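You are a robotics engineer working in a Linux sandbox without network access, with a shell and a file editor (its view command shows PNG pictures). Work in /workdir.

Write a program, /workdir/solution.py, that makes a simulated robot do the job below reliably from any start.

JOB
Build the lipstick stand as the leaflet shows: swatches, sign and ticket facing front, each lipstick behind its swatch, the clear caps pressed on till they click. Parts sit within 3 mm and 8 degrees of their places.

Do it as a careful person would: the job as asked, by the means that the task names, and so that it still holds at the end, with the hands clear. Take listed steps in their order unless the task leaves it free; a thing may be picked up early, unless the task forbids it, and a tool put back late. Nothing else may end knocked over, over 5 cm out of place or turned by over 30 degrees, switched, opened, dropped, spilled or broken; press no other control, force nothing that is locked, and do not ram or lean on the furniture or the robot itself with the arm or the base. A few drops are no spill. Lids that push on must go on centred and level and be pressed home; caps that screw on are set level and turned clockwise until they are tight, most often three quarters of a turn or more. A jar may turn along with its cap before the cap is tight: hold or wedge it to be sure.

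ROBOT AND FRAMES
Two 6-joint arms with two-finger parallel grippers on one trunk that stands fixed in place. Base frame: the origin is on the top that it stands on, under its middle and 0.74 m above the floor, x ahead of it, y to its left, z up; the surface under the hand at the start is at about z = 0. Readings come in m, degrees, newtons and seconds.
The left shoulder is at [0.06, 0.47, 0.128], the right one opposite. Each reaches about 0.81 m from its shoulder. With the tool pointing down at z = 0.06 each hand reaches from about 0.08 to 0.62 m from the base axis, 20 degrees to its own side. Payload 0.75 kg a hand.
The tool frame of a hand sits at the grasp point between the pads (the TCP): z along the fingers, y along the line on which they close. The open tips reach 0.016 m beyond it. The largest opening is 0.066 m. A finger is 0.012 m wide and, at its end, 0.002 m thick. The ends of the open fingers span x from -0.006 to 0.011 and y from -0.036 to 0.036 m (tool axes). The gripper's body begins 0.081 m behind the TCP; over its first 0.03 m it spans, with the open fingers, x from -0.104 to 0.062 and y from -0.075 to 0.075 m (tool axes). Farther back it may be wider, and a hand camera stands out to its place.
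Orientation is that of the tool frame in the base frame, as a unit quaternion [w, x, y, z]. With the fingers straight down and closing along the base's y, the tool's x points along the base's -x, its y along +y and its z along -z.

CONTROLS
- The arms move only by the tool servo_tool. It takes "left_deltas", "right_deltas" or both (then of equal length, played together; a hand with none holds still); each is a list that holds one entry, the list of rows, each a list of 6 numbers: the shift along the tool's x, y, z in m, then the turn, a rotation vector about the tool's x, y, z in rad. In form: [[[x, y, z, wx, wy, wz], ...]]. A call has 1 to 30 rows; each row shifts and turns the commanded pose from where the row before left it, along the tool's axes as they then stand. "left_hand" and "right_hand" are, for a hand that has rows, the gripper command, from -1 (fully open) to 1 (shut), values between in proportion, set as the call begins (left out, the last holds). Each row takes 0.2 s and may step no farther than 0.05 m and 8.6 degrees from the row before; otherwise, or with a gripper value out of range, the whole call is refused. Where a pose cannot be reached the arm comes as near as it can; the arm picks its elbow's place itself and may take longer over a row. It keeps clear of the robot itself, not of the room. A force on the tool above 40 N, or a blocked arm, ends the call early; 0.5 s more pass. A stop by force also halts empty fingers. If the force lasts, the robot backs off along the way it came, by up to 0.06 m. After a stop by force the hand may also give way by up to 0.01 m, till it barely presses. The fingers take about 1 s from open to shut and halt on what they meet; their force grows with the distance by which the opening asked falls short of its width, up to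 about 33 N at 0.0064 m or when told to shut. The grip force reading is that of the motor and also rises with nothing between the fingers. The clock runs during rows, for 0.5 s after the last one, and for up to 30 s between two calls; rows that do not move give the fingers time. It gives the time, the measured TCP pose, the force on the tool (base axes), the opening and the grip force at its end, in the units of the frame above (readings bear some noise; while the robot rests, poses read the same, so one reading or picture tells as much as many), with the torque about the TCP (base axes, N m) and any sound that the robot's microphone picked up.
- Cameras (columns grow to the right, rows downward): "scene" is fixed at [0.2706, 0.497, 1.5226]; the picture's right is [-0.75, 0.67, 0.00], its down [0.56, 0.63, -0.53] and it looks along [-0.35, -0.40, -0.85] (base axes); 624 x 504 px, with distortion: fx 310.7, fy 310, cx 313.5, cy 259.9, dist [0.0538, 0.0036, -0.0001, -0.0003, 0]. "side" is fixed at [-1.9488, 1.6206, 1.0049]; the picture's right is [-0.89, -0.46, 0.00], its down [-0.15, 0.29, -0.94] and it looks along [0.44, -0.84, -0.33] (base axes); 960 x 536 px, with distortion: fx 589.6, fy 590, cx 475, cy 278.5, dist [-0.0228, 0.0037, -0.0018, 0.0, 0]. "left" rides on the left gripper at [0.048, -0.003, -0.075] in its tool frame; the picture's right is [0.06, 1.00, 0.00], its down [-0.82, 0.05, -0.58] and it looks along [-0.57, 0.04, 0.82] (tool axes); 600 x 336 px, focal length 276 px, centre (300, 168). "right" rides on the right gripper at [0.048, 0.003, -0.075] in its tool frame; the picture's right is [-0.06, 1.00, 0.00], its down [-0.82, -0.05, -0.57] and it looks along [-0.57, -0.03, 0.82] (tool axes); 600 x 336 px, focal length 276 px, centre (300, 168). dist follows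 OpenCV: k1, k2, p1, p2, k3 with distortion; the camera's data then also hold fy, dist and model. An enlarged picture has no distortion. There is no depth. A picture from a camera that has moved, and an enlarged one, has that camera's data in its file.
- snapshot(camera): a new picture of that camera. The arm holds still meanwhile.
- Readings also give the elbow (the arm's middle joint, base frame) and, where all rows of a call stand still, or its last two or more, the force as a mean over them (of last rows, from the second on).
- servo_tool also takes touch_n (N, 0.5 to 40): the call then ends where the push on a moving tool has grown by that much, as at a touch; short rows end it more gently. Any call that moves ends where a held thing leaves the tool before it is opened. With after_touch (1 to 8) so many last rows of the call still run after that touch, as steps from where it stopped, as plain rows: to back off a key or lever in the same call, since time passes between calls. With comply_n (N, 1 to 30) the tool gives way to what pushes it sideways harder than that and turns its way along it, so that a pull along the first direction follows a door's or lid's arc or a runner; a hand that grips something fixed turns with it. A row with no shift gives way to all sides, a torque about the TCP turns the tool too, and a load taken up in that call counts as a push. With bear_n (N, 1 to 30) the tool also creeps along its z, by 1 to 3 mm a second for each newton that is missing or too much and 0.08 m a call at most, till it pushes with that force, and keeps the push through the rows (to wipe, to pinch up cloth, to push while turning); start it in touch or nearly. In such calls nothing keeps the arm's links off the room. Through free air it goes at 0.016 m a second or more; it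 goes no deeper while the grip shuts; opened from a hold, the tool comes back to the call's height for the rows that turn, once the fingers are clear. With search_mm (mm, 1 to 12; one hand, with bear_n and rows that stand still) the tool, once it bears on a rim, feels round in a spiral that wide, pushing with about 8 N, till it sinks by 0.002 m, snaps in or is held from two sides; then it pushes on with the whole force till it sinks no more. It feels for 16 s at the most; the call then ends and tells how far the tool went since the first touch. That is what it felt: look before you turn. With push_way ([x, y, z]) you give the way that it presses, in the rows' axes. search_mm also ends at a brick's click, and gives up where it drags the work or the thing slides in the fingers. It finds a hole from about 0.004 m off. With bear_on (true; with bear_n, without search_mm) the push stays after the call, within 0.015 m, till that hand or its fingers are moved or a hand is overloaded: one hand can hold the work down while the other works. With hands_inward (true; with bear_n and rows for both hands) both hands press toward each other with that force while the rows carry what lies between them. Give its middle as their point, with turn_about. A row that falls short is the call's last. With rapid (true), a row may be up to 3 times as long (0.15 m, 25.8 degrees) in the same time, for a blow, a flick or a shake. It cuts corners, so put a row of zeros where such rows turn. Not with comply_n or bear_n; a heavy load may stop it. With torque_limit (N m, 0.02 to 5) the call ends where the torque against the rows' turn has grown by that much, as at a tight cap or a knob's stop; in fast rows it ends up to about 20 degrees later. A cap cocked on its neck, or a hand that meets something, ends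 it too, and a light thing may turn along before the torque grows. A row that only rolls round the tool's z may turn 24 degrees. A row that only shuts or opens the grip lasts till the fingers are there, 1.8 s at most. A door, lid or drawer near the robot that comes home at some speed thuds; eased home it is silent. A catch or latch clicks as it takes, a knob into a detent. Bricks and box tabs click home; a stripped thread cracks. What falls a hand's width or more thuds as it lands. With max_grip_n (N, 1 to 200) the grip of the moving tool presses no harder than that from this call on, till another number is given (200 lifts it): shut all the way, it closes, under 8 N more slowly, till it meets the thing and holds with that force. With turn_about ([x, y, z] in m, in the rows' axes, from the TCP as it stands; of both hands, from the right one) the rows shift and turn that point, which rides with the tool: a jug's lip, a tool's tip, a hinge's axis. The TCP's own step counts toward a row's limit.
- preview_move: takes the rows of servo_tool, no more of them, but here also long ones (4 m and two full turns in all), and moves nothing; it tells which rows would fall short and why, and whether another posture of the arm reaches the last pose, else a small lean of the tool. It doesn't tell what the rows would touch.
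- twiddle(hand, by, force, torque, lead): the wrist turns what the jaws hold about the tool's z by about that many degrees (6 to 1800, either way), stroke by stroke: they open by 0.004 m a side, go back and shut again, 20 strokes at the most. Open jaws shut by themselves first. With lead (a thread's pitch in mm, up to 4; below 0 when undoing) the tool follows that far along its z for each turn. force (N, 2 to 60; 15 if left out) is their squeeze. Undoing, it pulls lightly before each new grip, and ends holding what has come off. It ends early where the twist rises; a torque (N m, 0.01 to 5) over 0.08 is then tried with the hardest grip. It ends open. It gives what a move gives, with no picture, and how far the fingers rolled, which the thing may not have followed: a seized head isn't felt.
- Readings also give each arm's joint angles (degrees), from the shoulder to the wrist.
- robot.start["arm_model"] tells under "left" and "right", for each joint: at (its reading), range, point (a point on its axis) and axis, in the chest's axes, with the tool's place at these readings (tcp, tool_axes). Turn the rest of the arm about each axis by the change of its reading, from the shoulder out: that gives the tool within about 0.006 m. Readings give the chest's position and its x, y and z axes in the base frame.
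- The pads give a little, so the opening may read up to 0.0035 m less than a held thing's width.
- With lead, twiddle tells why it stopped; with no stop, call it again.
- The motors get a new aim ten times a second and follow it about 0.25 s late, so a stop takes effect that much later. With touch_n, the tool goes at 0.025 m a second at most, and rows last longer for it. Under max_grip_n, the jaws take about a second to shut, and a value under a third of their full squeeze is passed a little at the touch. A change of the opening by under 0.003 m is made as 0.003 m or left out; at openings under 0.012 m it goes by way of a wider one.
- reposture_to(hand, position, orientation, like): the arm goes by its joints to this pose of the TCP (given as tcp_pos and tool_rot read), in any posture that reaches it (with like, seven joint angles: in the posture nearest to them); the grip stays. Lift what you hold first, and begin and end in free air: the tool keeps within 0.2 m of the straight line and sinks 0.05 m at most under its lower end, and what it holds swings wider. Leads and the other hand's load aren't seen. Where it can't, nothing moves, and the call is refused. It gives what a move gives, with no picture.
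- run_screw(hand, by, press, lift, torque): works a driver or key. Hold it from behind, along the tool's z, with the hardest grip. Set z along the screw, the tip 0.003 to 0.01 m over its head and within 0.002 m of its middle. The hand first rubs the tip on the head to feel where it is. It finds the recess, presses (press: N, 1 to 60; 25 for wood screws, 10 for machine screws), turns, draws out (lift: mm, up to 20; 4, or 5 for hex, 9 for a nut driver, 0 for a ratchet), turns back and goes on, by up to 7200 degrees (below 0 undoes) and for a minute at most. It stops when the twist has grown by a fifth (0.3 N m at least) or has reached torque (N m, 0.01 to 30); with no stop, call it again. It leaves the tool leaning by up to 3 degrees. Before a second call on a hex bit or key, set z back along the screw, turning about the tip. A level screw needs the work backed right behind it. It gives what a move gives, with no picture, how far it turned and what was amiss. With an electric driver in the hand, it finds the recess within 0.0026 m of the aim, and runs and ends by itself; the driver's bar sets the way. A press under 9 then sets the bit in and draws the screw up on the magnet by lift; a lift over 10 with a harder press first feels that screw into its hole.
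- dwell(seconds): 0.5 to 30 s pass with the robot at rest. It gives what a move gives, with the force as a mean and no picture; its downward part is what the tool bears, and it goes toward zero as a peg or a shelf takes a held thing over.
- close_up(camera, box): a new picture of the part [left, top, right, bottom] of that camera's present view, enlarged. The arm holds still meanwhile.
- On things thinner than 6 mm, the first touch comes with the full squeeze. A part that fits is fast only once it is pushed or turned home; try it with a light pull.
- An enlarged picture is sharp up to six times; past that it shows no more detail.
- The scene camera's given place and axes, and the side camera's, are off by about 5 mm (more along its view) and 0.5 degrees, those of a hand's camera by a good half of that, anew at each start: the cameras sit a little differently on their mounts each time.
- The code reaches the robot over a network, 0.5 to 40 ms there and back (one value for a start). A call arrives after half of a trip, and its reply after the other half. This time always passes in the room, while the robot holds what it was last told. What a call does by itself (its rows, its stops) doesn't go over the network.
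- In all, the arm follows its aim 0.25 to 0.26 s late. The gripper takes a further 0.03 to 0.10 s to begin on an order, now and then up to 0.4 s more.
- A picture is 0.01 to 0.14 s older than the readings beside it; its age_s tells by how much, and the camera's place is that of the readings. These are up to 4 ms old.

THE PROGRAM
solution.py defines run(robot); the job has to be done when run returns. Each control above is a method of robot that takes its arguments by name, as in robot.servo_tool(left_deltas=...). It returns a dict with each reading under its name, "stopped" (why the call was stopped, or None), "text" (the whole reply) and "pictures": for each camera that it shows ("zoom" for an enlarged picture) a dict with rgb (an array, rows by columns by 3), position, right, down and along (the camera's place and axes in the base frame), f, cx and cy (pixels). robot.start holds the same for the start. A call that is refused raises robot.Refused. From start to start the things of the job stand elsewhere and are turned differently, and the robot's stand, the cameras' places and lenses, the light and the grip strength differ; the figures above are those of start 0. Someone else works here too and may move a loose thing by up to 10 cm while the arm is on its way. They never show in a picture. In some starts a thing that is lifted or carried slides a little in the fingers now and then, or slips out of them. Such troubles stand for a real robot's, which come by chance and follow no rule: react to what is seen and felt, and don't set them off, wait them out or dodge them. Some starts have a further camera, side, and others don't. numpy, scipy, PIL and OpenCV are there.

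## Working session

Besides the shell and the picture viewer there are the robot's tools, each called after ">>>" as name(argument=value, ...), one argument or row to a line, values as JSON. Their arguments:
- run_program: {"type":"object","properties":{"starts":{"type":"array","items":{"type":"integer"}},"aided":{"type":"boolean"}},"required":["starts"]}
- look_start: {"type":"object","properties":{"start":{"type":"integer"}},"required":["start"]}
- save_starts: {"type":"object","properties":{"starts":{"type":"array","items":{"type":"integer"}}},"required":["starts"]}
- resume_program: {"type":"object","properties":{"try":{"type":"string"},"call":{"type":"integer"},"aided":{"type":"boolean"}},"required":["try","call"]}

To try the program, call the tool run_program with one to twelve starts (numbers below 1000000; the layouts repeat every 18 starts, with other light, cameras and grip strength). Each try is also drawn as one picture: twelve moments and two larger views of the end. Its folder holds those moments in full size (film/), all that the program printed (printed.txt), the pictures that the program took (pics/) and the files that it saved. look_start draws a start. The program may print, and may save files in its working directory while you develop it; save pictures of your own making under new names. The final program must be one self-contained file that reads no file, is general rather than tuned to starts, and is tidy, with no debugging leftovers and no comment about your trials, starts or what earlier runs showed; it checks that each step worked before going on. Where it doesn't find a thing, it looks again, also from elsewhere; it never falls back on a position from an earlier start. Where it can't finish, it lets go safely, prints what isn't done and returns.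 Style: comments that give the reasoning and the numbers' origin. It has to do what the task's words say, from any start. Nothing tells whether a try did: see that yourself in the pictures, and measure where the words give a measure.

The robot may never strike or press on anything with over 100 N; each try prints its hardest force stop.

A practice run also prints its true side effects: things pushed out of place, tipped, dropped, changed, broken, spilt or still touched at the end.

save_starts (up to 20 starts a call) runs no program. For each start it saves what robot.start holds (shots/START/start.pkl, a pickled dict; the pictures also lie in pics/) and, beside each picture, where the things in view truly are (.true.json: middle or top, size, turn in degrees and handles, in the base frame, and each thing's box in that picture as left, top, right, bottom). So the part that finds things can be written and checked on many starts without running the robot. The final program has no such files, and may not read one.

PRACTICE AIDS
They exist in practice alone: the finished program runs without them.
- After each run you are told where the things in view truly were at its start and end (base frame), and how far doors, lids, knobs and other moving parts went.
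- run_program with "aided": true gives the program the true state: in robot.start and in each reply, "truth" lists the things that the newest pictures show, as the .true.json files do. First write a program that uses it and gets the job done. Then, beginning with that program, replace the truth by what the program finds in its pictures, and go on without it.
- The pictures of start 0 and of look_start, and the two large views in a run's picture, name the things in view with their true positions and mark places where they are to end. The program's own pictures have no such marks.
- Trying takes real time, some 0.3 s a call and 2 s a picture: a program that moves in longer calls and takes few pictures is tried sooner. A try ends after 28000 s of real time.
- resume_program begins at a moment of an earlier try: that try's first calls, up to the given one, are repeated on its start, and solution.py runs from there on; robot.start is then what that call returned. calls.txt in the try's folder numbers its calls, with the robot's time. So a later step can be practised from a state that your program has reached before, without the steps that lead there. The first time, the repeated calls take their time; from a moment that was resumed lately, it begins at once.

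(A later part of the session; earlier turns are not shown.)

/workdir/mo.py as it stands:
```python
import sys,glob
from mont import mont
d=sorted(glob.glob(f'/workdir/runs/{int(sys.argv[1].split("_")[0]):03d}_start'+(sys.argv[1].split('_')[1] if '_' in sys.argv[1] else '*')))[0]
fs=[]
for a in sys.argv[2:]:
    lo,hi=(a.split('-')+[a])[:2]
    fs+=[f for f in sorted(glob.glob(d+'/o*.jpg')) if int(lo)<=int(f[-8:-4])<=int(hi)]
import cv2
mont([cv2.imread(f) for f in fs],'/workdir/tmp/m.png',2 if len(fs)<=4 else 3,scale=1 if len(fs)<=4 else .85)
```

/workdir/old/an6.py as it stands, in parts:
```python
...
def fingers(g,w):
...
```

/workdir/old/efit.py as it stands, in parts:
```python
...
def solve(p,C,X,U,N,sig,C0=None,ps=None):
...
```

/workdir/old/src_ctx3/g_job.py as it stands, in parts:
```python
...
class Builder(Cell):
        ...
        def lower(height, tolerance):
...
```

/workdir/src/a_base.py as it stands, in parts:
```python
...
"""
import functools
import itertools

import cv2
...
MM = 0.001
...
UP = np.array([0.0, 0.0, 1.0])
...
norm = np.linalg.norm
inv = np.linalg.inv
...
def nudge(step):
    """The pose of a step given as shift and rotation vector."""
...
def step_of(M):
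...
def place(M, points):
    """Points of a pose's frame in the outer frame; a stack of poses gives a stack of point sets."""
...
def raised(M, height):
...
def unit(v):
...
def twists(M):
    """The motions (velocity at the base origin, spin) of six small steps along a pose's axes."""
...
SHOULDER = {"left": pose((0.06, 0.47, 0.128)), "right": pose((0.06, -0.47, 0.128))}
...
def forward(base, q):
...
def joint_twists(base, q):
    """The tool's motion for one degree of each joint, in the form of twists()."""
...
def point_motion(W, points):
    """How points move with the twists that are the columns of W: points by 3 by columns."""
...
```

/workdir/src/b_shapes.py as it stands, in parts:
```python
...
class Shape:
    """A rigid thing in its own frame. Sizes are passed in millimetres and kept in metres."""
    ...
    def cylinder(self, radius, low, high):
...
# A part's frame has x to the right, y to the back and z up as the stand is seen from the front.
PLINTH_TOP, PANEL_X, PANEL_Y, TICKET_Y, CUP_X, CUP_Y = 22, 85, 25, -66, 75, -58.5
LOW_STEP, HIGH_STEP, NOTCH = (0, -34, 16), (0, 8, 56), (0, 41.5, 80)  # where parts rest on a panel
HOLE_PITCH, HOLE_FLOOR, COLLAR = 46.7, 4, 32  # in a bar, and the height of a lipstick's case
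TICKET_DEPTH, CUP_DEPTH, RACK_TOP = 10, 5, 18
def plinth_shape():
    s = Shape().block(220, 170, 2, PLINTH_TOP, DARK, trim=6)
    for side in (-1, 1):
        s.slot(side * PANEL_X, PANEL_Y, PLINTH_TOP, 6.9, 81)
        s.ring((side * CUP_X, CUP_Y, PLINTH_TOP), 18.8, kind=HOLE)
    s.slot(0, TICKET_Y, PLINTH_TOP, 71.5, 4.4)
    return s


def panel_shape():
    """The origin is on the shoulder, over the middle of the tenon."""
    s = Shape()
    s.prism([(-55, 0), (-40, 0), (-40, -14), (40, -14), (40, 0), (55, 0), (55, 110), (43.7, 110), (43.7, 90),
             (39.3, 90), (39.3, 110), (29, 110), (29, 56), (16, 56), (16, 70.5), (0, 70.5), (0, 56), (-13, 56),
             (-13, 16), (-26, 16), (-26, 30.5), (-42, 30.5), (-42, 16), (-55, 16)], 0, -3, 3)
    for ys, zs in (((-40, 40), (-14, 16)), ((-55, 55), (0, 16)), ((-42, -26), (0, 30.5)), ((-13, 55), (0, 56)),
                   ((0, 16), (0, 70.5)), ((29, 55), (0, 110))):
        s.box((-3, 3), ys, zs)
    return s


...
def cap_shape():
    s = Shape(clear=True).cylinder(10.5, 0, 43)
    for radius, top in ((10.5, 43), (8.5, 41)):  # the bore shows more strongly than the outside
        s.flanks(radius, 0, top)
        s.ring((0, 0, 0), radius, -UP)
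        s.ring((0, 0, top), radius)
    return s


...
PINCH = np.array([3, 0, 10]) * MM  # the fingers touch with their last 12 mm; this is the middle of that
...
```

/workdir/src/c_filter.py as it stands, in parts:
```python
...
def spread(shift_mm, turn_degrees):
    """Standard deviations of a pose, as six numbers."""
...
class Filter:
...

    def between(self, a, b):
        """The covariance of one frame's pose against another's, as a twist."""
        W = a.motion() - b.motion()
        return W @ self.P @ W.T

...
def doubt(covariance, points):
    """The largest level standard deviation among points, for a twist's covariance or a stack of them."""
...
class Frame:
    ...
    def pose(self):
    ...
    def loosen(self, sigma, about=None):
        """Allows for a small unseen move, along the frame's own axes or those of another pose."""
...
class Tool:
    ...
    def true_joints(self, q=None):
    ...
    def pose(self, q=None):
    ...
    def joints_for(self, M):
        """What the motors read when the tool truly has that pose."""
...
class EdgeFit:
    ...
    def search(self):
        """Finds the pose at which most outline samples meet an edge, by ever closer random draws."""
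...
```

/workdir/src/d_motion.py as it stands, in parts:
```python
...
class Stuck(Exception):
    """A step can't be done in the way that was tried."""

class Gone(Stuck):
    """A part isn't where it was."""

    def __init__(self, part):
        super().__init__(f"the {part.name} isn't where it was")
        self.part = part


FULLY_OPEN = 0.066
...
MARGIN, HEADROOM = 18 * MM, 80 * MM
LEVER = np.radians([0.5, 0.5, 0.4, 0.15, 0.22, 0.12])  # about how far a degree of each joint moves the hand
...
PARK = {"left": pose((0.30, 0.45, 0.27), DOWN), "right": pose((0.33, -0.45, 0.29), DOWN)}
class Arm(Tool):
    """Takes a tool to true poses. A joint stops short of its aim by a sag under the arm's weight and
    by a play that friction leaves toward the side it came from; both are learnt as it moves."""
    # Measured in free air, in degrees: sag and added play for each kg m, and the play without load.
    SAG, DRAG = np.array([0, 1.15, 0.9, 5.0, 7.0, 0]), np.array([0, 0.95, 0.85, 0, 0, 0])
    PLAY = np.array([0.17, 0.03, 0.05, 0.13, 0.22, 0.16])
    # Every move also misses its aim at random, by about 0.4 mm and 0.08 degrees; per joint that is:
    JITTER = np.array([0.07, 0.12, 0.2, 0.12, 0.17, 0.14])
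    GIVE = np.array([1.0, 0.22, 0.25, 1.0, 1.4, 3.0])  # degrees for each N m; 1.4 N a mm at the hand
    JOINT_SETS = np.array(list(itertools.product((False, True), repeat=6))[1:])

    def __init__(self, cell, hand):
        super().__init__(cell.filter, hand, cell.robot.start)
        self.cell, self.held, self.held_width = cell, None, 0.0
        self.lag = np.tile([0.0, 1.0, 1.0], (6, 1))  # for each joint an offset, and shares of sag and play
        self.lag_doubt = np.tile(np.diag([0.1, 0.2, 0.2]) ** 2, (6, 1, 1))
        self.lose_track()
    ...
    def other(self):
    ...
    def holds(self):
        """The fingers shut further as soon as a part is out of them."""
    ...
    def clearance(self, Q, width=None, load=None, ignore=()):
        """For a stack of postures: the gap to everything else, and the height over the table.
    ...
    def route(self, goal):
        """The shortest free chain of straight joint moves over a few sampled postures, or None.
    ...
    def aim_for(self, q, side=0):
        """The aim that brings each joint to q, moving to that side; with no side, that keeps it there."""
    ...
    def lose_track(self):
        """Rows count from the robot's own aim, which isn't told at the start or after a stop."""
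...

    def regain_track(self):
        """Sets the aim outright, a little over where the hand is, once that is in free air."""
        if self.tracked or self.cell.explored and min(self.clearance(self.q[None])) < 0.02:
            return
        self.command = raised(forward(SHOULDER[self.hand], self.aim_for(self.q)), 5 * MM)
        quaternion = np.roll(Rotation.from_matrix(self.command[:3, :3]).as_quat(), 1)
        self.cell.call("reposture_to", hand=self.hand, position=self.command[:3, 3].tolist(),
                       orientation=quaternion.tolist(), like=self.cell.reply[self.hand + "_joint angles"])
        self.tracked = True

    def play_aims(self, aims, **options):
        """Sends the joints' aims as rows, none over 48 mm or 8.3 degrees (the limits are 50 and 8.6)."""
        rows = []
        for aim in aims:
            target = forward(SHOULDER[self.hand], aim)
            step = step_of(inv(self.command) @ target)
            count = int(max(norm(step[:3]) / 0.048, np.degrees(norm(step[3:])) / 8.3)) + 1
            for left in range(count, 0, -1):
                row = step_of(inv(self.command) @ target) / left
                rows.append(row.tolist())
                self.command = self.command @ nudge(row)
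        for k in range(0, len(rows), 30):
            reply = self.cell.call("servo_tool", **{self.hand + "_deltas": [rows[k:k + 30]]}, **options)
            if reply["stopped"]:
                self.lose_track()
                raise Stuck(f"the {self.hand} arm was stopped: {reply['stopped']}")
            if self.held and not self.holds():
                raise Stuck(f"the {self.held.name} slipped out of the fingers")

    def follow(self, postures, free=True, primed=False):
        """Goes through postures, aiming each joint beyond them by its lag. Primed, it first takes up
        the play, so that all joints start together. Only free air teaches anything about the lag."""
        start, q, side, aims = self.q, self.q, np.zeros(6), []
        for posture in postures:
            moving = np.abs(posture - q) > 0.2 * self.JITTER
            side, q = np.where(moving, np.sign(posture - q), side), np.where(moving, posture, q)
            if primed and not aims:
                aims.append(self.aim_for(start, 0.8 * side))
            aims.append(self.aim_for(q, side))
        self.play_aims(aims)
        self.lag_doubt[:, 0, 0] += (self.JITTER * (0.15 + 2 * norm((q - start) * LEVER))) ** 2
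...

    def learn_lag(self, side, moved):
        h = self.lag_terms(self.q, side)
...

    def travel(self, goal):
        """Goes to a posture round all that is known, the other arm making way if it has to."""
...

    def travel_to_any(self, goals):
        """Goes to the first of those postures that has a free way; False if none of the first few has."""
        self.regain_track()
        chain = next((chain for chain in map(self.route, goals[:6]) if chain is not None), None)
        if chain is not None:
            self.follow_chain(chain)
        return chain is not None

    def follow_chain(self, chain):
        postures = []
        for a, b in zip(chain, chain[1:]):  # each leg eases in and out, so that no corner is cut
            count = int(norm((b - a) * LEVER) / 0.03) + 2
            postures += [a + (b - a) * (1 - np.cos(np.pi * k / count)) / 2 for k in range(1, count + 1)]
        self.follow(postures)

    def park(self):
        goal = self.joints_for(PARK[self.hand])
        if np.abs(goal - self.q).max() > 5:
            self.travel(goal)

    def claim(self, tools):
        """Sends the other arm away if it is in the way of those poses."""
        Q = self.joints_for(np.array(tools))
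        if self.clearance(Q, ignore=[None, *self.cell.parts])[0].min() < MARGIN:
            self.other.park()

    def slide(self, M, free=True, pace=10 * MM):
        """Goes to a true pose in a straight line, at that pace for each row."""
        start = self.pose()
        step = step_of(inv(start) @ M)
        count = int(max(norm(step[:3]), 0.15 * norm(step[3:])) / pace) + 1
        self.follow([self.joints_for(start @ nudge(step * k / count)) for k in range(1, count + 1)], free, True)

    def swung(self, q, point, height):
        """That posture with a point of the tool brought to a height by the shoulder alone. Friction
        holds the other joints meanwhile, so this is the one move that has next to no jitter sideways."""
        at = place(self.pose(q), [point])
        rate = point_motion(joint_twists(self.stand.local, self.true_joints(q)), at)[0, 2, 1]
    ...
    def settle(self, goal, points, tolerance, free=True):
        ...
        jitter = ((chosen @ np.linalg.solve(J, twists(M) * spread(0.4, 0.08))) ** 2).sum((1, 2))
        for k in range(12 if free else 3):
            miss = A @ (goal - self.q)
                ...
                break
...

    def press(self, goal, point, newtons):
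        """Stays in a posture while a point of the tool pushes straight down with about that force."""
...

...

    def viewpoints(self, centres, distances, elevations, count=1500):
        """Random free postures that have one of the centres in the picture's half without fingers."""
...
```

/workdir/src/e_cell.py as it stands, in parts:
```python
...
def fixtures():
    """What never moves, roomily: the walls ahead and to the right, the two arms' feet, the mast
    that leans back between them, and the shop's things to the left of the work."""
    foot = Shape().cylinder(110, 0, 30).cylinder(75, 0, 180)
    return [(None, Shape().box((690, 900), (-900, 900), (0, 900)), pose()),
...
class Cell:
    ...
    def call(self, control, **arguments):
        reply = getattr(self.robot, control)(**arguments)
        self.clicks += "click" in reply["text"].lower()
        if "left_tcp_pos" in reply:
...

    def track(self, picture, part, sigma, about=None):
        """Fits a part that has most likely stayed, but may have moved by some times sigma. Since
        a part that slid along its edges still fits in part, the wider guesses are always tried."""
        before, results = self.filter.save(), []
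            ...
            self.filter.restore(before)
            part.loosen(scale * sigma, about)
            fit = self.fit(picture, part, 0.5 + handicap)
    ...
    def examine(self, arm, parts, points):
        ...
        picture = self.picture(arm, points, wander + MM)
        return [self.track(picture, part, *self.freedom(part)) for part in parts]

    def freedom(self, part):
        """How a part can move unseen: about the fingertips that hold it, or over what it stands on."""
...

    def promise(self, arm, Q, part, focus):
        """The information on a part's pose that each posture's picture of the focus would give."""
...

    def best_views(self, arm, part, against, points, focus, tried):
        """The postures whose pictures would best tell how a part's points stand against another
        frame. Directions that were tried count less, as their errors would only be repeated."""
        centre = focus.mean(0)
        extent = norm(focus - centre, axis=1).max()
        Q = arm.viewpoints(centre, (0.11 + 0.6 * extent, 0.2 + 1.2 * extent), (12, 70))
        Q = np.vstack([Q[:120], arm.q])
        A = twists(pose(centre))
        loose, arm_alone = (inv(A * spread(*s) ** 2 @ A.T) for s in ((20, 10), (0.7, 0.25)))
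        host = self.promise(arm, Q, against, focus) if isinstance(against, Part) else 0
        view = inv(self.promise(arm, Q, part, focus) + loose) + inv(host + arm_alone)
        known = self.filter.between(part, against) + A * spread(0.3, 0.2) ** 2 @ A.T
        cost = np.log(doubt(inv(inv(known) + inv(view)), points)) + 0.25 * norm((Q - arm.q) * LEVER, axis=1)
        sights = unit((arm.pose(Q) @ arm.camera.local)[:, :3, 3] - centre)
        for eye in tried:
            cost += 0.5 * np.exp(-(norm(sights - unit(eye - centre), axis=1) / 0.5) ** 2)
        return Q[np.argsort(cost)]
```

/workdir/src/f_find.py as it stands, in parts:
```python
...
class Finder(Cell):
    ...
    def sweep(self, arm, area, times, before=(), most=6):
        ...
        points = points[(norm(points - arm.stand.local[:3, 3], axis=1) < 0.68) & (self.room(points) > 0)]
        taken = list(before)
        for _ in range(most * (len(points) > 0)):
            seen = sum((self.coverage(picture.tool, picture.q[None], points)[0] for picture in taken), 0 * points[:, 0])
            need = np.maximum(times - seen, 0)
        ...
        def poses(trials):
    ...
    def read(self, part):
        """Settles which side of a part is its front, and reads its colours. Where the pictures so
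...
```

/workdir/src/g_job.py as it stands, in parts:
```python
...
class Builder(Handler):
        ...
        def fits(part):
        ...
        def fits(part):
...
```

```bash
cd /workdir; for s in 6 7 8 9 10 11; do echo == $s; grep -E "TROUBLE|STOP|thud|strike_off" runs/020_start$s/log.txt | grep -v "doesn't go into\|doesn't sit" | cut -c1-170 | head -12; done
```

```text
== 6
[3 9s] STOP stopped in row 30 (left hand): the arm was blocked; the commanded pose is now the measured one
== 7
[115 269s] TROUBLE left panel the right arm finds no free way
[121 274s] TROUBLE left panel the right arm finds no free way
[688 1071s] TROUBLE cap of the back left lipstick the left arm finds no free way
[1097 1701s] STOP stopped in row 5 (right hand): the force on the tool passed its limit at 46 N (the readings are from after the stop) (hand on the other arm); the comman
[1097 1701s] TROUBLE cap of the back left lipstick the right arm was stopped: stopped in row 5 (right hand): the force on the tool passed its limit at 46 N (the readings 
[1115 1730s] STOP stopped in row 10 (right hand): the force on the tool passed its limit at 76 N (the readings are from after the stop); the commanded pose is now the mea
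[1115 1730s] TROUBLE cap of the back left lipstick the right arm was stopped: stopped in row 10 (right hand): the force on the tool passed its limit at 76 N (the readings
[1168 1839s] STOP stopped in row 25 (left hand): the force on the tool passed its limit at 49 N (the readings are from after the stop); the commanded pose is now the meas
== 8
[653 1047s] TROUBLE front right lipstick the lipstick isn't where it was
[655 1050s] strike_off lipstick [ 162.74 -360.71    0.03]
[698 1109s] TROUBLE front right lipstick the lipstick isn't where it was
[700 1113s] strike_off lipstick [ 162.68 -360.64    0.02]
[717 1154s] TROUBLE front right lipstick the lipstick isn't where it was
[717 1154s] strike_off lipstick [ 162.88 -360.61    0.01]
[766 1216s] TROUBLE front right lipstick the lipstick isn't where it was
[768 1220s] strike_off lipstick [ 161.86 -360.92    0.03]
[777 1227s] STOP stopped in row 8 (right hand): the force on the tool passed its limit at 40 N (the readings are from after the stop); the commanded pose is now the measu
[1572 2453s] STOP stopped in row 2 (left hand): the force on the tool passed its limit at 44 N (the readings are from after the stop); the commanded pose is now the measu
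== 9
[783 1220s] STOP stopped in row 11 (right hand): the arm was blocked (upper arm on something outside); the commanded pose is now the measured one
[783 1220s] TROUBLE cap of the back left lipstick the right arm was stopped: stopped in row 11 (right hand): the arm was blocked (upper arm on something outside); the com
[1005 1550s] STOP stopped in row 3 (left hand): the force on the tool passed its limit at 40 N (the readings are from after the stop); the commanded pose is now the measu
[1005 1550s] TROUBLE cap of the back left lipstick the left arm was stopped: stopped in row 3 (left hand): the force on the tool passed its limit at 40 N (the readings ar
== 10
[668 1090s] STOP stopped in row 2 (right hand): the force on the tool passed its limit at 40 N (the readings are from after the stop); the commanded pose is now the measu
[668 1090s] TROUBLE cap of the back left lipstick the right arm was stopped: stopped in row 2 (right hand): the force on the tool passed its limit at 40 N (the readings a
[684 1124s] STOP stopped in row 8 (right hand): the force on the tool passed its limit at 63 N (the readings are from after the stop); the commanded pose is now the measu
[684 1124s] TROUBLE cap of the back left lipstick the right arm was stopped: stopped in row 8 (right hand): the force on the tool passed its limit at 63 N (the readings a
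[701 1160s] STOP stopped in row 1 (right hand): the force on the tool passed its limit at 40 N (the readings are from after the stop); the commanded pose is now the measu
[701 1160s] TROUBLE cap of the back left lipstick the right arm was stopped: stopped in row 1 (right hand): the force on the tool passed its limit at 40 N (the readings a
[713 1188s] STOP stopped in row 15 (left hand): the force on the tool passed its limit at 48 N (the readings are from after the stop); the commanded pose is now the measu
[713 1188s] TROUBLE cap of the back left lipstick the left arm was stopped: stopped in row 15 (left hand): the force on the tool passed its limit at 48 N (the readings ar
[741 1239s] STOP stopped in row 9 (right hand): the arm was blocked (upper arm on something outside); the commanded pose is now the measured one
[741 1239s] TROUBLE cap of the back left lipstick the right arm was stopped: stopped in row 9 (right hand): the arm was blocked (upper arm on something outside); the comm
== 11
[66 185s] STOP stopped in row 7 (left hand): the held thing left the tool; the commanded pose is now the measured one
[66 185s] TROUBLE right panel the left arm was stopped: stopped in row 7 (left hand): the held thing left the tool; the commanded pose is now the measured one
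[69 189s] strike_off panel [347.3  208.39  50.48]
[281 524s] TROUBLE sign the sign isn't where it was
[281 524s] strike_off sign [452.34 228.51   3.27]
[297 542s] STOP stopped in row 5 (left hand): the force on the tool passed its limit at 102 N (the readings are from after the stop); the commanded pose is now the measur
    say('TROUBLE',seat.name,trouble); old(self,seat,trouble)
```

```bash
cd /workdir && python lg.py 20_11 60 72 | head -24; echo; python lg.py 20_11 247 284 | tail -22; python mo.py 20_11 275-281
```

```text
60 slide left 4 mm [0.3 0.2 -1.1] F [1.2, -0.1, 1.8] w=43.8 
60 settle left 0 calls [0.2 0.2 -1.1 0.2 0.1 -1.1] 
61 track left f=746 panel True 0.90 n=121 z=1.7 [0.2 0.6 0.1 0.1 -0.1 0] 
62 slide left 5 mm [-0.1 -0.8 -0.2] F [0.2, 0.9, 4.6] w=43.8 
64 settle left 2 calls [-0.3 0.5 0.1 -0.3 0.6 0.1] 
65 grip left 0 -> 25 27 
66 STOP stopped in row 7 (left hand): the held thing left the tool; the commanded pose is now the measured one 
66 TROUBLE right panel the left arm was stopped: stopped in row 7 (left hand): the held thing left the tool; the commanded pose is now the measured on
68 grip left 36 -> 35.8 0.1 
69 slide left 7 mm [2.1 -0.6 6.4] F [0.4, -0.8, -4.4] w=35.8 
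69 strike_off panel [347.3 208.4 50.5] 
71 follow_chain left 15 mm [-0.4 0.6 -3.7] F [-4.4, 5.5, -3.3] w=35.8 

247 track right f=276 panel False 0 n=0 z=0 [0 0 0 0 0 0] 
247 track right f=276 bar True 0.87 n=181 z=0.6 [-0.1 0.2 0.4 0 -0.1 0.1] 
247 seat error bar 1.7 0.8 0.1 
247 DONE 3 +H 
247 STEP 4 sign 
247 read sign [] -90->-90 
247 choose sign [455.1 230 3.2] left toolz [0.5 0 -0.9] toolx [-0.9 0 -0.5] w=3 spin 0 t=0 
248 grip left 21 -> 20.5 0 
248 route left False t=3.4 [36.5 35.1 148.7 121.7] 
249 follow_chain right 27 mm [0.1 -0.1 -1.6] F [6.1, 1.4, 3.3] w=48.3 
251 follow_chain left 32 mm [57.4 -33.3 60.2] F [7.3, -1.7, -0.3] w=20.5 
252 track left f=561 sign True 0.98 n=61 z=2.1 [0.1 -1.2 -0.1 -0.1 0 -0.1] 
253 slide left 11 mm [79.2 -34.7 132] F [-6.5, 1.7, -1.7] w=20.5 
265 settle left 12 calls [86.4 -36.2 128.8 86.3 -36.9 129] 
266 track left f=643 sign True 1.00 n=46 z=1.8 [1.6 -2.9 0.1 0 0 -1] 
268 slide left 30 mm [80.1 -14.8 128.2] F [17.3, -5.6, 4.2] w=20.5 
280 settle left 12 calls [64.5 -28.1 144.9 64.4 -28.9 145.4] 
281 grip left 0 -> 0 21.2 
281 TROUBLE sign the sign isn't where it was 
281 strike_off sign [452.3 228.5 3.3] 
282 follow_chain left 17 mm [139.8 107.2 69] F [-0.3, -0.3, 2.1] w=0 
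283 fit plinth False 0.48 n=242 z=2 Traceback (most recent call last):
  File "/workdir/mo.py", line 9, in <module>
    mont([cv2.imread(f) for f in fs],'/workdir/tmp/m.png',2 if len(fs)<=4 else 3,scale=1 if len(fs)<=4 else .85)
    ~~~~^^^^^^^^^^^^^^^^^^^^^^^^^^^^^^^^^^^^^^^^^^^^^^^^^^^^^^^^^^^^^^^^^^^^^^^^^^^^^^^^^^^^^^^^^^^^^^^^^^^^^^^^
  File "/workdir/mont.py", line 10, in mont
    h=max(i.shape[0] for i in ims);w=max(i.shape[1] for i in ims)
ValueError: max() iterable argument is empty
```

View /workdir/tmp/m.png

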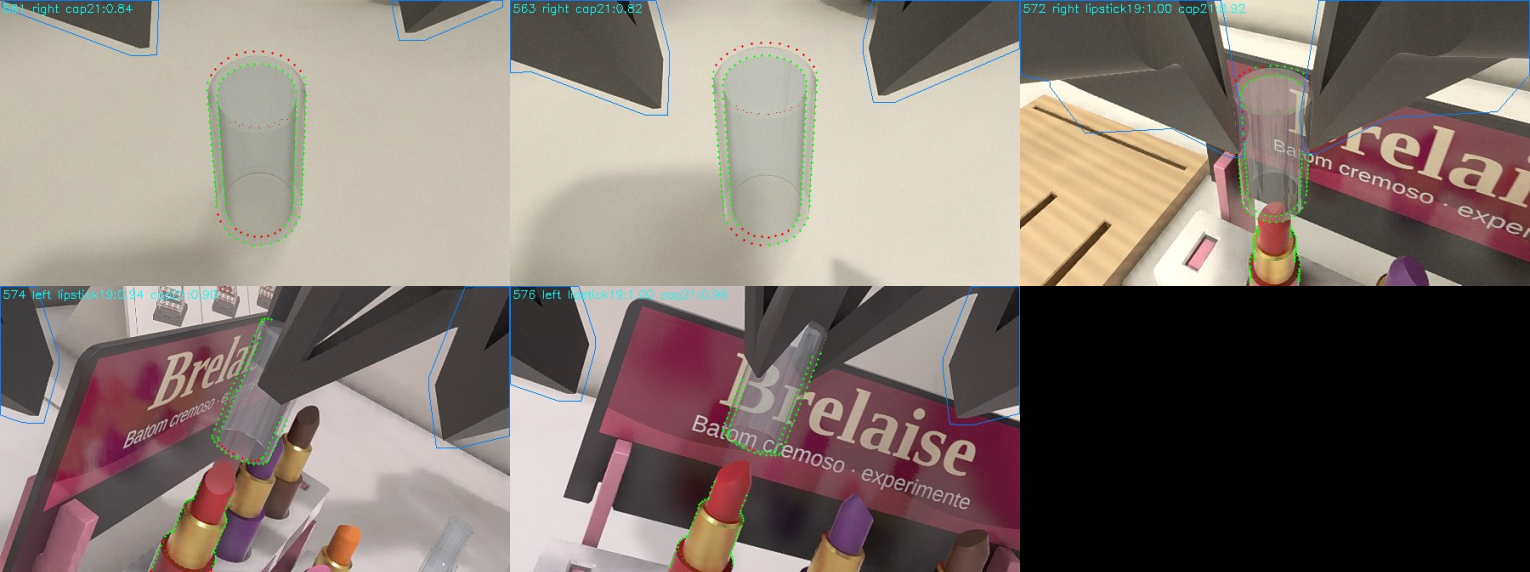

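```bash
cd /workdir && grep -h SOUND runs/020_start*/log.txt | cut -d']' -f2- | sort | uniq -c; python lg.py 20_10 505 545 | cut -c1-130; grep -h -m6 "^\[[0-9]* [0-9]*s\] press" runs/020_start{7,8,9,10}/log.txt | cut -d']' -f2- | cut -c1-140
```

```text
      1  SOUND heard: pop
      4  SOUND heard: snap
505 track right f=535 bar True 0.80 n=138 z=1 [0.4 -0.1 0 -0.1 0 0] 
505 track right f=535 lipstick True 0.98 n=57 z=1 [0.2 0 0.6 0.6 -0.1 0] 
505 seat error lipstick 0.4 1.8 0.4 
505 DONE 10 --+H 
505 STEP 11 cap of the back left lipstick 
505 read cap [-0.2 -0.2 -0.1] 1->1 
505 read cap [-0.2 -0.2 -0.2] -0->-0 
505 read cap [-0.1 -0.1 0] -1->-1 
505 read cap [-0.2 -0.2 -0.2] 0->0 
505 read cap [-0.2 -0.1 -0.1] 0->0 
505 read cap [-0.2 -0.2 -0.2] 0->0 
505 choose cap [135.5 -143.3 0] right toolz [0.3 0 -0.9] toolx [-0.9 0 -0.3] w=21 spin 165 t=0.7 
506 grip right 39 -> 39.5 0.1 
508 follow_chain right 20 mm [-1.4 1.6 -0.9] F [1, 0.5, 3] w=39.5 
509 track right f=783 cap True 0.85 n=146 z=1.1 [-0.4 -0.3 -0.1 0 0 0] 
510 slide right 4 mm [0.6 0.2 0.7] F [0.1, 1, 2.7] w=39.5 
510 settle right 0 calls [0.6 0.1 0.6 0.6 0.1 0.7] 
511 track right f=666 cap True 0.82 n=146 z=0.7 [-0.1 -0.1 -0.1 0 0 0] 
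512 slide right 5 mm [0.2 0.1 0.7] F [0.4, 0.7, 3.4] w=39.5 
512 settle right 0 calls [0.2 0.1 0.6 0.2 0.1 0.7] 
513 grip right 0 -> 19.7 33.1 
514 slide right 6 mm [-0.5 -1 0.5] F [0.2, 1.6, -5.5] w=19.7 
516 follow_chain right 25 mm [-0.6 -1.4 0.3] F [0.8, 1, 3.1] w=19.7 
517 slide right 2 mm [2 -0.2 1.7] F [3.2, 7.3, 3.5] w=19.7 
518 track right f=439 lipstick True 1.00 n=44 z=1.1 [0.2 -0.3 0.9 0 -0.1 -0.1] 
518 track right f=439 cap True 0.86 n=103 z=0.9 [-0.1 0.5 -0.2 -0.2 -0.6 0] 
518 best_views 40 doubt 0.8 t=0.2 
519 follow_chain left 8 mm [0.3 0.1 -0.7] F [1.7, -8.6, -0.2] w=66 
520 track left f=633 lipstick True 0.90 n=40 z=2.7 [1.4 0.1 -0.9 0.1 0.6 0.2] 
520 track left f=633 cap True 0.94 n=79 z=1.3 [0.4 -0.1 0.1 0 0 0.1] 
520 best_views 37 doubt 0.4 t=0.2 
521 follow_chain left 15 mm [-0.1 -0.5 1.2] F [0.6, -2.2, -2.2] w=66 
522 track left f=722 lipstick True 0.96 n=54 z=1.2 [0.8 -0.3 0.1 0 0 0] 
522 track left f=722 cap True 0.88 n=92 z=1 [-0.1 0.1 0.1 0 -0.3 0] 
523 slide right 2 mm [-0.1 0 -3.6] F [0.9, 2.3, 2.8] w=19.7 
534 settle right 11 calls [-0.1 0.1 -0.4] 
535 peck right 3 mm [0.2 0.5 1.4] F [-1.6, -4, 0.4] w=19.7 
536 peck right 3 mm [0.2 0.5 0.1] F [-2.2, -5.3, -0.5] w=19.7 
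536 PECK True 
537 slide right 3 mm [0 -0.3 1.2] F [5.4, 13.4, 3] w=19.7 
539 settle right 2 calls [0 -0.2 0] 
540 peck right 3 mm [0.1 0.4 2.5] F [-0.8, -1.8, 3.1] w=19.7 
541 peck right 3 mm [0.2 0.3 1.5] F [0.5, 1.6, 3.1] w=19.7 
541 PECK True 
542 slide right 6 mm [0 -0.8 1.4] F [5.7, 14.5, 1] w=19.7 
543 press 4 mm [-0.2 -0.4 -0.8] F [1.3, 2.5, 7.1] w=19.7 
544 press 8 mm [-0.5 -0.8 -1.1] F [2.2, 3.7, 12.6] w=19.7 
545 SOUND heard: snap 
545 press 12 mm [-1 -2 -2.1] F [1.8, 5.6, 18] w=19.7 
 press 3 dq [ 0.01 -0.    0.08 -0.09 -0.21  0.07] mm [ 0.1  -0.76 -0.1 ] F [3.0, -5.5, 10.1] w=24.9
 press 3 dq [ 0.06  0.    0.05 -0.04  0.06  0.06] mm [-0.1   0.64 -0.23] F [-0.4, -0.8, 8.2] w=24.9
 press 3 dq [0. 0. 0. 0. 0. 0.] mm [0. 0. 0.] F [-1.6, -4.3, 7.2] w=37.2
 press 3 dq [ 0.04 -0.06  0.13 -0.15 -0.15 -0.01] mm [ 0.17 -0.11 -0.12] F [2.4, 5.4, 10.2] w=37.2
 press 3 dq [ 0.09 -0.14  0.47 -0.13 -0.37  0.04] mm [ 0.14  0.22 -1.12] F [-0.8, 1.9, 7.2] w=2.0
 press 3 dq [-0.05  0.06 -0.1   0.04  0.2   0.04] mm [ 0.13 -0.46 -0.08] F [-1.3, -5.9, 7.7] w=19.6
 press 3 dq [-0.03  0.   -0.03  0.11  0.08 -0.04] mm [0.11 0.38 0.02] F [1.4, -3.5, 9.0] w=25.0
 press 3 dq [-0.16  0.01 -0.01  0.26  0.    0.03] mm [ 0.1   0.23 -0.19] F [0.3, -1.2, 7.6] w=25.0
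 press 3 dq [ 0.    0.   -0.   -0.    0.   -0.16] mm [0.01 0.01 0.  ] F [0.3, -1.5, 10.8] w=37.4
 press 3 dq [ 0.    0.02 -0.03 -0.    0.01  0.01] mm [-0.   0.1 -0. ] F [3.1, 5.7, 12.1] w=37.4
 press 3 dq [-0.13 -0.08  0.39  0.16 -0.28 -0.24] mm [ 0.38 -1.   -1.2 ] F [2.6, 4.4, 4.7] w=37.4
 press 3 dq [ 0.05  0.04 -0.07 -0.13  0.02  0.1 ] mm [ 0.03  0.19 -0.09] F [1.3, 3.5, 10.7] w=37.4
 press 3 dq [ 0.12 -0.31  1.05 -0.29 -0.5   0.77] mm [ 0.54  2.03 -2.73] F [7.4, -8.6, 10.6] w=25.1
 press 3 dq [ 0.01 -0.24  0.46 -0.05 -0.42  0.34] mm [ 0.16  0.14 -0.23] F [-1.0, 0.4, 9.6] w=25.1
 press 3 dq [ 0.    0.03  0.13 -0.   -0.16  0.01] mm [-0.1  -0.09 -0.9 ] F [2.5, 4.8, 7.8] w=37.3
 press 3 dq [ 0.    0.    0.01 -0.   -0.02  0.  ] mm [-0.   0.  -0.1] F [3.9, 5.5, 10.0] w=37.3
 press 3 dq [-0.   -0.03  0.29  0.08 -0.1   0.14] mm [-0.07  0.75 -1.62] F [7.5, -8.9, 13.2] w=2.0
 press 3 dq [-0.06  0.64 -1.09  0.04  1.04 -0.04] mm [-0.07 -0.62 -0.28] F [-7.0, -8.3, 4.1] w=2.0
 press 3 dq [ 0.08 -0.08  0.13 -0.16  0.03 -0.04] mm [-0.25  0.46  0.17] F [2.6, -4.1, 8.8] w=24.9
 press 3 dq [-0.01 -0.08  0.12  0.03 -0.14 -0.02] mm [ 0.17 -0.13  0.04] F [0.1, -1.6, 11.2] w=24.9
 press 3 dq [ 0.03 -0.06  0.13 -0.03 -0.18  0.03] mm [-0.07  0.13 -0.12] F [-0.1, -0.3, 10.6] w=37.3
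 press 3 dq [-0.11 -0.07  0.12  0.02  0.06 -0.11] mm [ 0.45 -1.03  0.02] F [4.5, 7.0, 14.7] w=37.3
 press 3 dq [-0.   -0.11  0.33  0.09 -0.35  0.25] mm [-0.32  0.15 -0.73] F [3.8, 7.9, 11.3] w=37.3
 press 3 dq [ 0.03 -0.06  0.13  0.08  0.07  0.01] mm [-0.04  1.1  -0.43] F [-1.3, 1.5, 5.3] w=2.0
```

```bash
cd /workdir && cat > ed.py <<'E'
import sys
def sub(f,*pairs):
    f='/workdir/'+f; s=open(f).read()
    for a,b in zip(pairs[::2],pairs[1::2]):
        assert s.count(a)==1,(f,s.count(a),a[:90])
        s=s.replace(a,b)
    open(f,'w').write(s)
def between(f,start,end,new):
    f='/workdir/'+f; s=open(f).read()
    assert s.count(start)==1,(f,s.count(start),start)
    i=s.index(start); j=s.index(end,i+1) if end else len(s)
    open(f,'w').write(s[:i]+new+s[j:])
E
cat > t.py <<'E'
from ed import *
sub('src/a_base.py','import functools\nimport itertools\n','import contextlib\nimport functools\nimport itertools\nimport re\n')
sub('src/b_shapes.py','-66, 75, -58.5','-66, 75, -58','46.7, 4, 32 ','46.7, 4, 31.7 ','PLINTH_TOP), 18.8,','PLINTH_TOP), 18.5,','71.5, 4.4)','71, 4)',
 "(39.3, 90), (39.3, 110)","(39.5, 90), (39.5, 110)",
 '''    for radius, top in ((10.5, 43), (8.5, 41)):  # the bore shows more strongly than the outside''',
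 '''    for radius, top in ((10.5, 42), (8.5, 41)):  # the outside, whose top is rounded, and the bore''')
sub('src/c_filter.py','''    def between(self, a, b):''','''    def observe(self, H, miss, sigma):
        """Takes in that H dx equals the miss, to within those standard deviations."""
        gain = self.P @ H.T @ inv(H @ self.P @ H.T + np.diag(np.square(sigma)))
        self.step(gain @ miss)
        self.P -= gain @ H @ self.P

    def between(self, a, b):''')
f='src/d_motion.py'
sub(f,'''class Gone(Stuck):''','''class HeldBack(Stuck):
    """The robot ended a move by itself, at the end of its reach or to keep off its own body."""


class Gone(Stuck):''',
'GIVE = np.array([1.0, 0.22, 0.25, 1.0, 1.4, 3.0])','GIVE = np.array([1.0, 0.22, 0.25, 0.8, 0.8, 3.0])')
between(f,'    def regain_track(self):','    def learn_lag(','''    def regain_track(self):
        """Sets the aim outright, a little over where the hand is, once that is in free air. A stretched
        elbow is bent on the way: from there, rows might take it through to the other side."""
        if self.tracked or self.cell.explored and min(self.clearance(self.q[None])) < 0.015:
            return
        joints = np.array(self.cell.reply[self.hand + "_joint angles"])  # seven, the third being idle
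        bend = max(25 - joints[3], 0) * np.array([0, -0.6, 1, 0, -0.4, 0])
        command = raised(forward(SHOULDER[self.hand], self.aim_for(self.q + bend)), 5 * MM)
        quaternion = np.roll(Rotation.from_matrix(command[:3, :3]).as_quat(), 1)
        with contextlib.suppress(self.cell.robot.Refused):
            reply = self.cell.call("reposture_to", hand=self.hand, position=command[:3, 3].tolist(),
                                   orientation=quaternion.tolist(), like=(joints + np.insert(bend, 2, 0)).tolist())
            self.command, self.tracked = command, True
            self.check(reply)

    def check(self, reply):
        """Raises unless a move ran to its end with the part still in the fingers."""
        if reply["stopped"] or "out of reach" in reply["text"]:
            self.lose_track()
            self.other.tracked = False
            if reply["stopped"]:
                raise Stuck(f"the {self.hand} arm was {reply['stopped']}")
            raise HeldBack(f"the {self.hand} arm fell short")
        if self.held and not self.holds():
            raise Stuck(f"the {self.held.name} slipped out of the fingers")

    def play_aims(self, aims):
        """Sends the joints' aims as rows, none over 48 mm or 8.3 degrees (the limits are 50 and 8.6)."""
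        rows = []
        for aim in aims:
            target = forward(SHOULDER[self.hand], aim)
            step = step_of(inv(self.command) @ target)
            count = int(max(norm(step[:3]) / 0.048, np.degrees(norm(step[3:])) / 8.3)) + 1
            for left in range(count, 0, -1):
                row = step_of(inv(self.command) @ target) / left
                rows.append(row.tolist())
                self.command = self.command @ nudge(row)
        for k in range(0, len(rows), 30):
            self.check(self.cell.call("servo_tool", **{self.hand + "_deltas": [rows[k:k + 30]]}))

    def follow(self, postures, free=True, primed=False):
        """Goes through postures, aiming each joint beyond them by its lag. Primed, it first takes up
        the play, so that all joints start together. Only free air teaches anything about the lag."""
        start, q, side, aims = self.q, self.q, np.zeros(6), []
        for posture in postures:
            moving = np.abs(posture - q) > 0.2 * self.JITTER
            side, q = np.where(moving, np.sign(posture - q), side), np.where(moving, posture, q)
            if primed and not aims:
                aims.append(self.aim_for(start, 0.8 * side))
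            aims.append(self.aim_for(q, side))
        self.play_aims(aims)
        self.lag_doubt[:, 0, 0] += (self.JITTER * (0.15 + 2 * norm((q - start) * LEVER))) ** 2
        miss = norm((self.pose(q) - self.pose())[:3, 3])  # as a rule 1 to 4 mm
        self.tracked &= miss < 8 * MM
        if miss > 25 * MM:
            self.lose_track()
            raise Stuck(f"the {self.hand} arm didn't get to where it was sent")
        if free:
            self.learn_lag(side, np.abs(self.q - start) > 0.3 * self.JITTER)

''')
between(f,'    def travel(self, goal):','    def slide(','''    def travel_to_any(self, goals):
        """Goes round all that is known to the first of a few postures that has a free way, if one has."""
        for goal in goals[:6]:
            self.regain_track()
            chain = self.route(goal)
            if chain is not None:
                with contextlib.suppress(HeldBack):
                    self.follow_chain(chain)
                    return True
        return False

    def travel(self, goal):
        """Goes to a posture, the other arm making way if it has to. Each search for a way draws anew."""
        if not self.travel_to_any([goal]):
            if not self.other.held:
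                self.other.park()
            if not self.travel_to_any([goal] * 3):
                raise Stuck(f"the {self.hand} arm finds no free way")

    def follow_chain(self, chain):
        postures = []
        for a, b in zip(chain, chain[1:]):  # each leg eases in and out, so that no corner is cut
            count = int(norm((b - a) * LEVER) / 0.03) + 2
            postures += [a + (b - a) * (1 - np.cos(np.pi * k / count)) / 2 for k in range(1, count + 1)]
        self.follow(postures)

    def park(self):
        goal = self.joints_for(PARK[self.hand])
        return np.abs(goal - self.q).max() < 5 or self.travel_to_any([goal] * 3)

    def claim(self, tools):
        """Sends the other arm away if it is in the way of those poses."""
        Q = self.joints_for(np.array(tools))
        if self.clearance(Q, ignore=[None, *self.cell.parts])[0].min() < MARGIN and not self.other.park():
            raise Stuck(f"the {self.other.hand} arm can't make way")

''')
sub(f,'range(12 if free else 3)','range(12 if free else 6)')
between(f,'    def press(self','    def viewpoints(','''    def press(self, point, newtons, until):
        """Pushes a point of the tool straight down with each of those forces in turn, till a test holds.
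        Pushed harder, the arm would bend aside; each stage corrects for what the last one showed."""
        J = joint_twists(self.stand.local, self.true_joints())
        rise = point_motion(J, place(self.pose(), [point]))[0, 2]
        goal, trim, upward = self.q, np.zeros(6), np.linalg.solve(J, np.r_[UP, 0, 0, 0])
        for torques in np.outer(newtons, -np.degrees(rise)):
            if until():
                break
            self.play_aims([self.aim_for(goal, 0.7 * np.tanh(torques / 0.2)) + self.GIVE * torques + trim] * 2)
            goal = goal + upward * (rise @ (self.q - goal))
            trim = trim + 0.6 * (goal - self.q)

    def grip(self, width, **options):
        """Opens to that width, or shuts; the command runs from 1 (shut) to -1 (fully open)."""
        command = 1 - 2 * min(width, FULLY_OPEN) / FULLY_OPEN
        self.cell.call("servo_tool", **{self.hand + "_deltas": [[[0.0] * 6]], self.hand + "_hand": command},
                       **options)

    def clear_view(self):
        """Opens the fingers wide, if they have the room, so that they hide less from the camera."""
        if self.width < FULLY_OPEN - 3 * MM and self.clearance(self.q[None], FULLY_OPEN)[0] > 8 * MM:
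            self.grip(FULLY_OPEN)

''')
sub(f,'elevations, count=1500)','elevations, count=4000)','[:300]','[:400]')
f='src/e_cell.py'
sub(f,'''    """What never moves, roomily: the walls ahead and to the right, the two arms' feet, the mast
    that leans back between them, and the shop's things to the left of the work."""
    foot = Shape().cylinder(110, 0, 30).cylinder(75, 0, 180)''','''    """What never moves, roomily: the walls ahead and to the right, the shop's things to the left of
    the work, the mast that leans back between the arms, and their feet as the robot guards them."""
    foot = Shape().cylinder(119, 0, 100).cylinder(95, 0, 195)''',
'''self.clicks += "click" in reply["text"].lower()''','''self.clicks += bool(re.search("heard:.*(snap|click)", reply["text"]))''',
'def track(self, picture, part, sigma, about=None):','def track(self, picture, part):',
'''        """Fits a part that has most likely stayed, but may have moved by some times sigma. Since
        a part that slid along its edges still fits in part, the wider guesses are always tried."""''',
'''        """Fits a part that has most likely stayed, but may have moved a little. Since a part that
        slid along its edges still fits in part, the wider guesses are tried unless nearly all fits."""''',
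'part.loosen(scale * sigma, about)','self.unsettle(part, scale)',
'self.track(picture, part, *self.freedom(part))','self.track(picture, part)')
between(f,'    def freedom(','    def promise(','''    def unsettle(self, part, scale):
        """Allows for an unseen move: about the fingertips that hold a part, over the table, or both
        in its seat and along with the plinth."""
        if part.parent in self.arms:
            part.loosen(scale * spread((2, 0.5, 2), (1, 4, 1.5)), part.parent.pose() @ pose(PINCH))
        elif part.parent is None:
            part.loosen(scale * spread((2, 2, 0), (0, 0, 1.5)), pose(part.pose()[:3, 3]))
        else:
            part.loosen(scale * spread(0.7, 1.2))
            self.unsettle(part.parent, scale / 3)

''')
between(f,'    def best_views(',None,'''    def best_views(self, arm, part, against, points, focus, tried):
        """The postures whose pictures would tell more of how a part's points stand against another
        frame, the best first. Directions that were tried count less, as their errors would only recur."""
        centre = focus.mean(0)
        extent = norm(focus - centre, axis=1).max()
        Q = arm.viewpoints(centre, (0.11 + 0.6 * extent, 0.24 + 1.2 * extent), (12, 70))
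        Q = np.vstack([Q[:150], arm.q])
        A = twists(pose(centre))
        loose, arm_alone = (inv(A * spread(*s) ** 2 @ A.T) for s in ((20, 10), (0.7, 0.25)))
        host = self.promise(arm, Q, against, focus) if isinstance(against, Part) else 0
        view = inv(self.promise(arm, Q, part, focus) + loose) + inv(host + arm_alone)
        known = self.filter.between(part, against) + A * spread(0.3, 0.2) ** 2 @ A.T
        left = doubt(inv(inv(known) + inv(view)), points) / doubt(known, points)
        cost = np.log(left) + 0.2 * norm((Q - arm.q) * LEVER, axis=1)
        sights = unit((arm.pose(Q) @ arm.camera.local)[:, :3, 3] - centre)
        for eye in tried:
            cost += 0.5 * np.exp(-(norm(sights - unit(eye - centre), axis=1) / 0.5) ** 2)
        return Q[left < 0.9][np.argsort(cost[left < 0.9])]
''')
sub('src/f_find.py','self.track(picture, part, *self.freedom(part))','self.track(picture, part)',
'''        taken = list(before)
''','''        taken = list(before)
        arm.clear_view()
''')
E
python t.py
```

```text
(no output)
```

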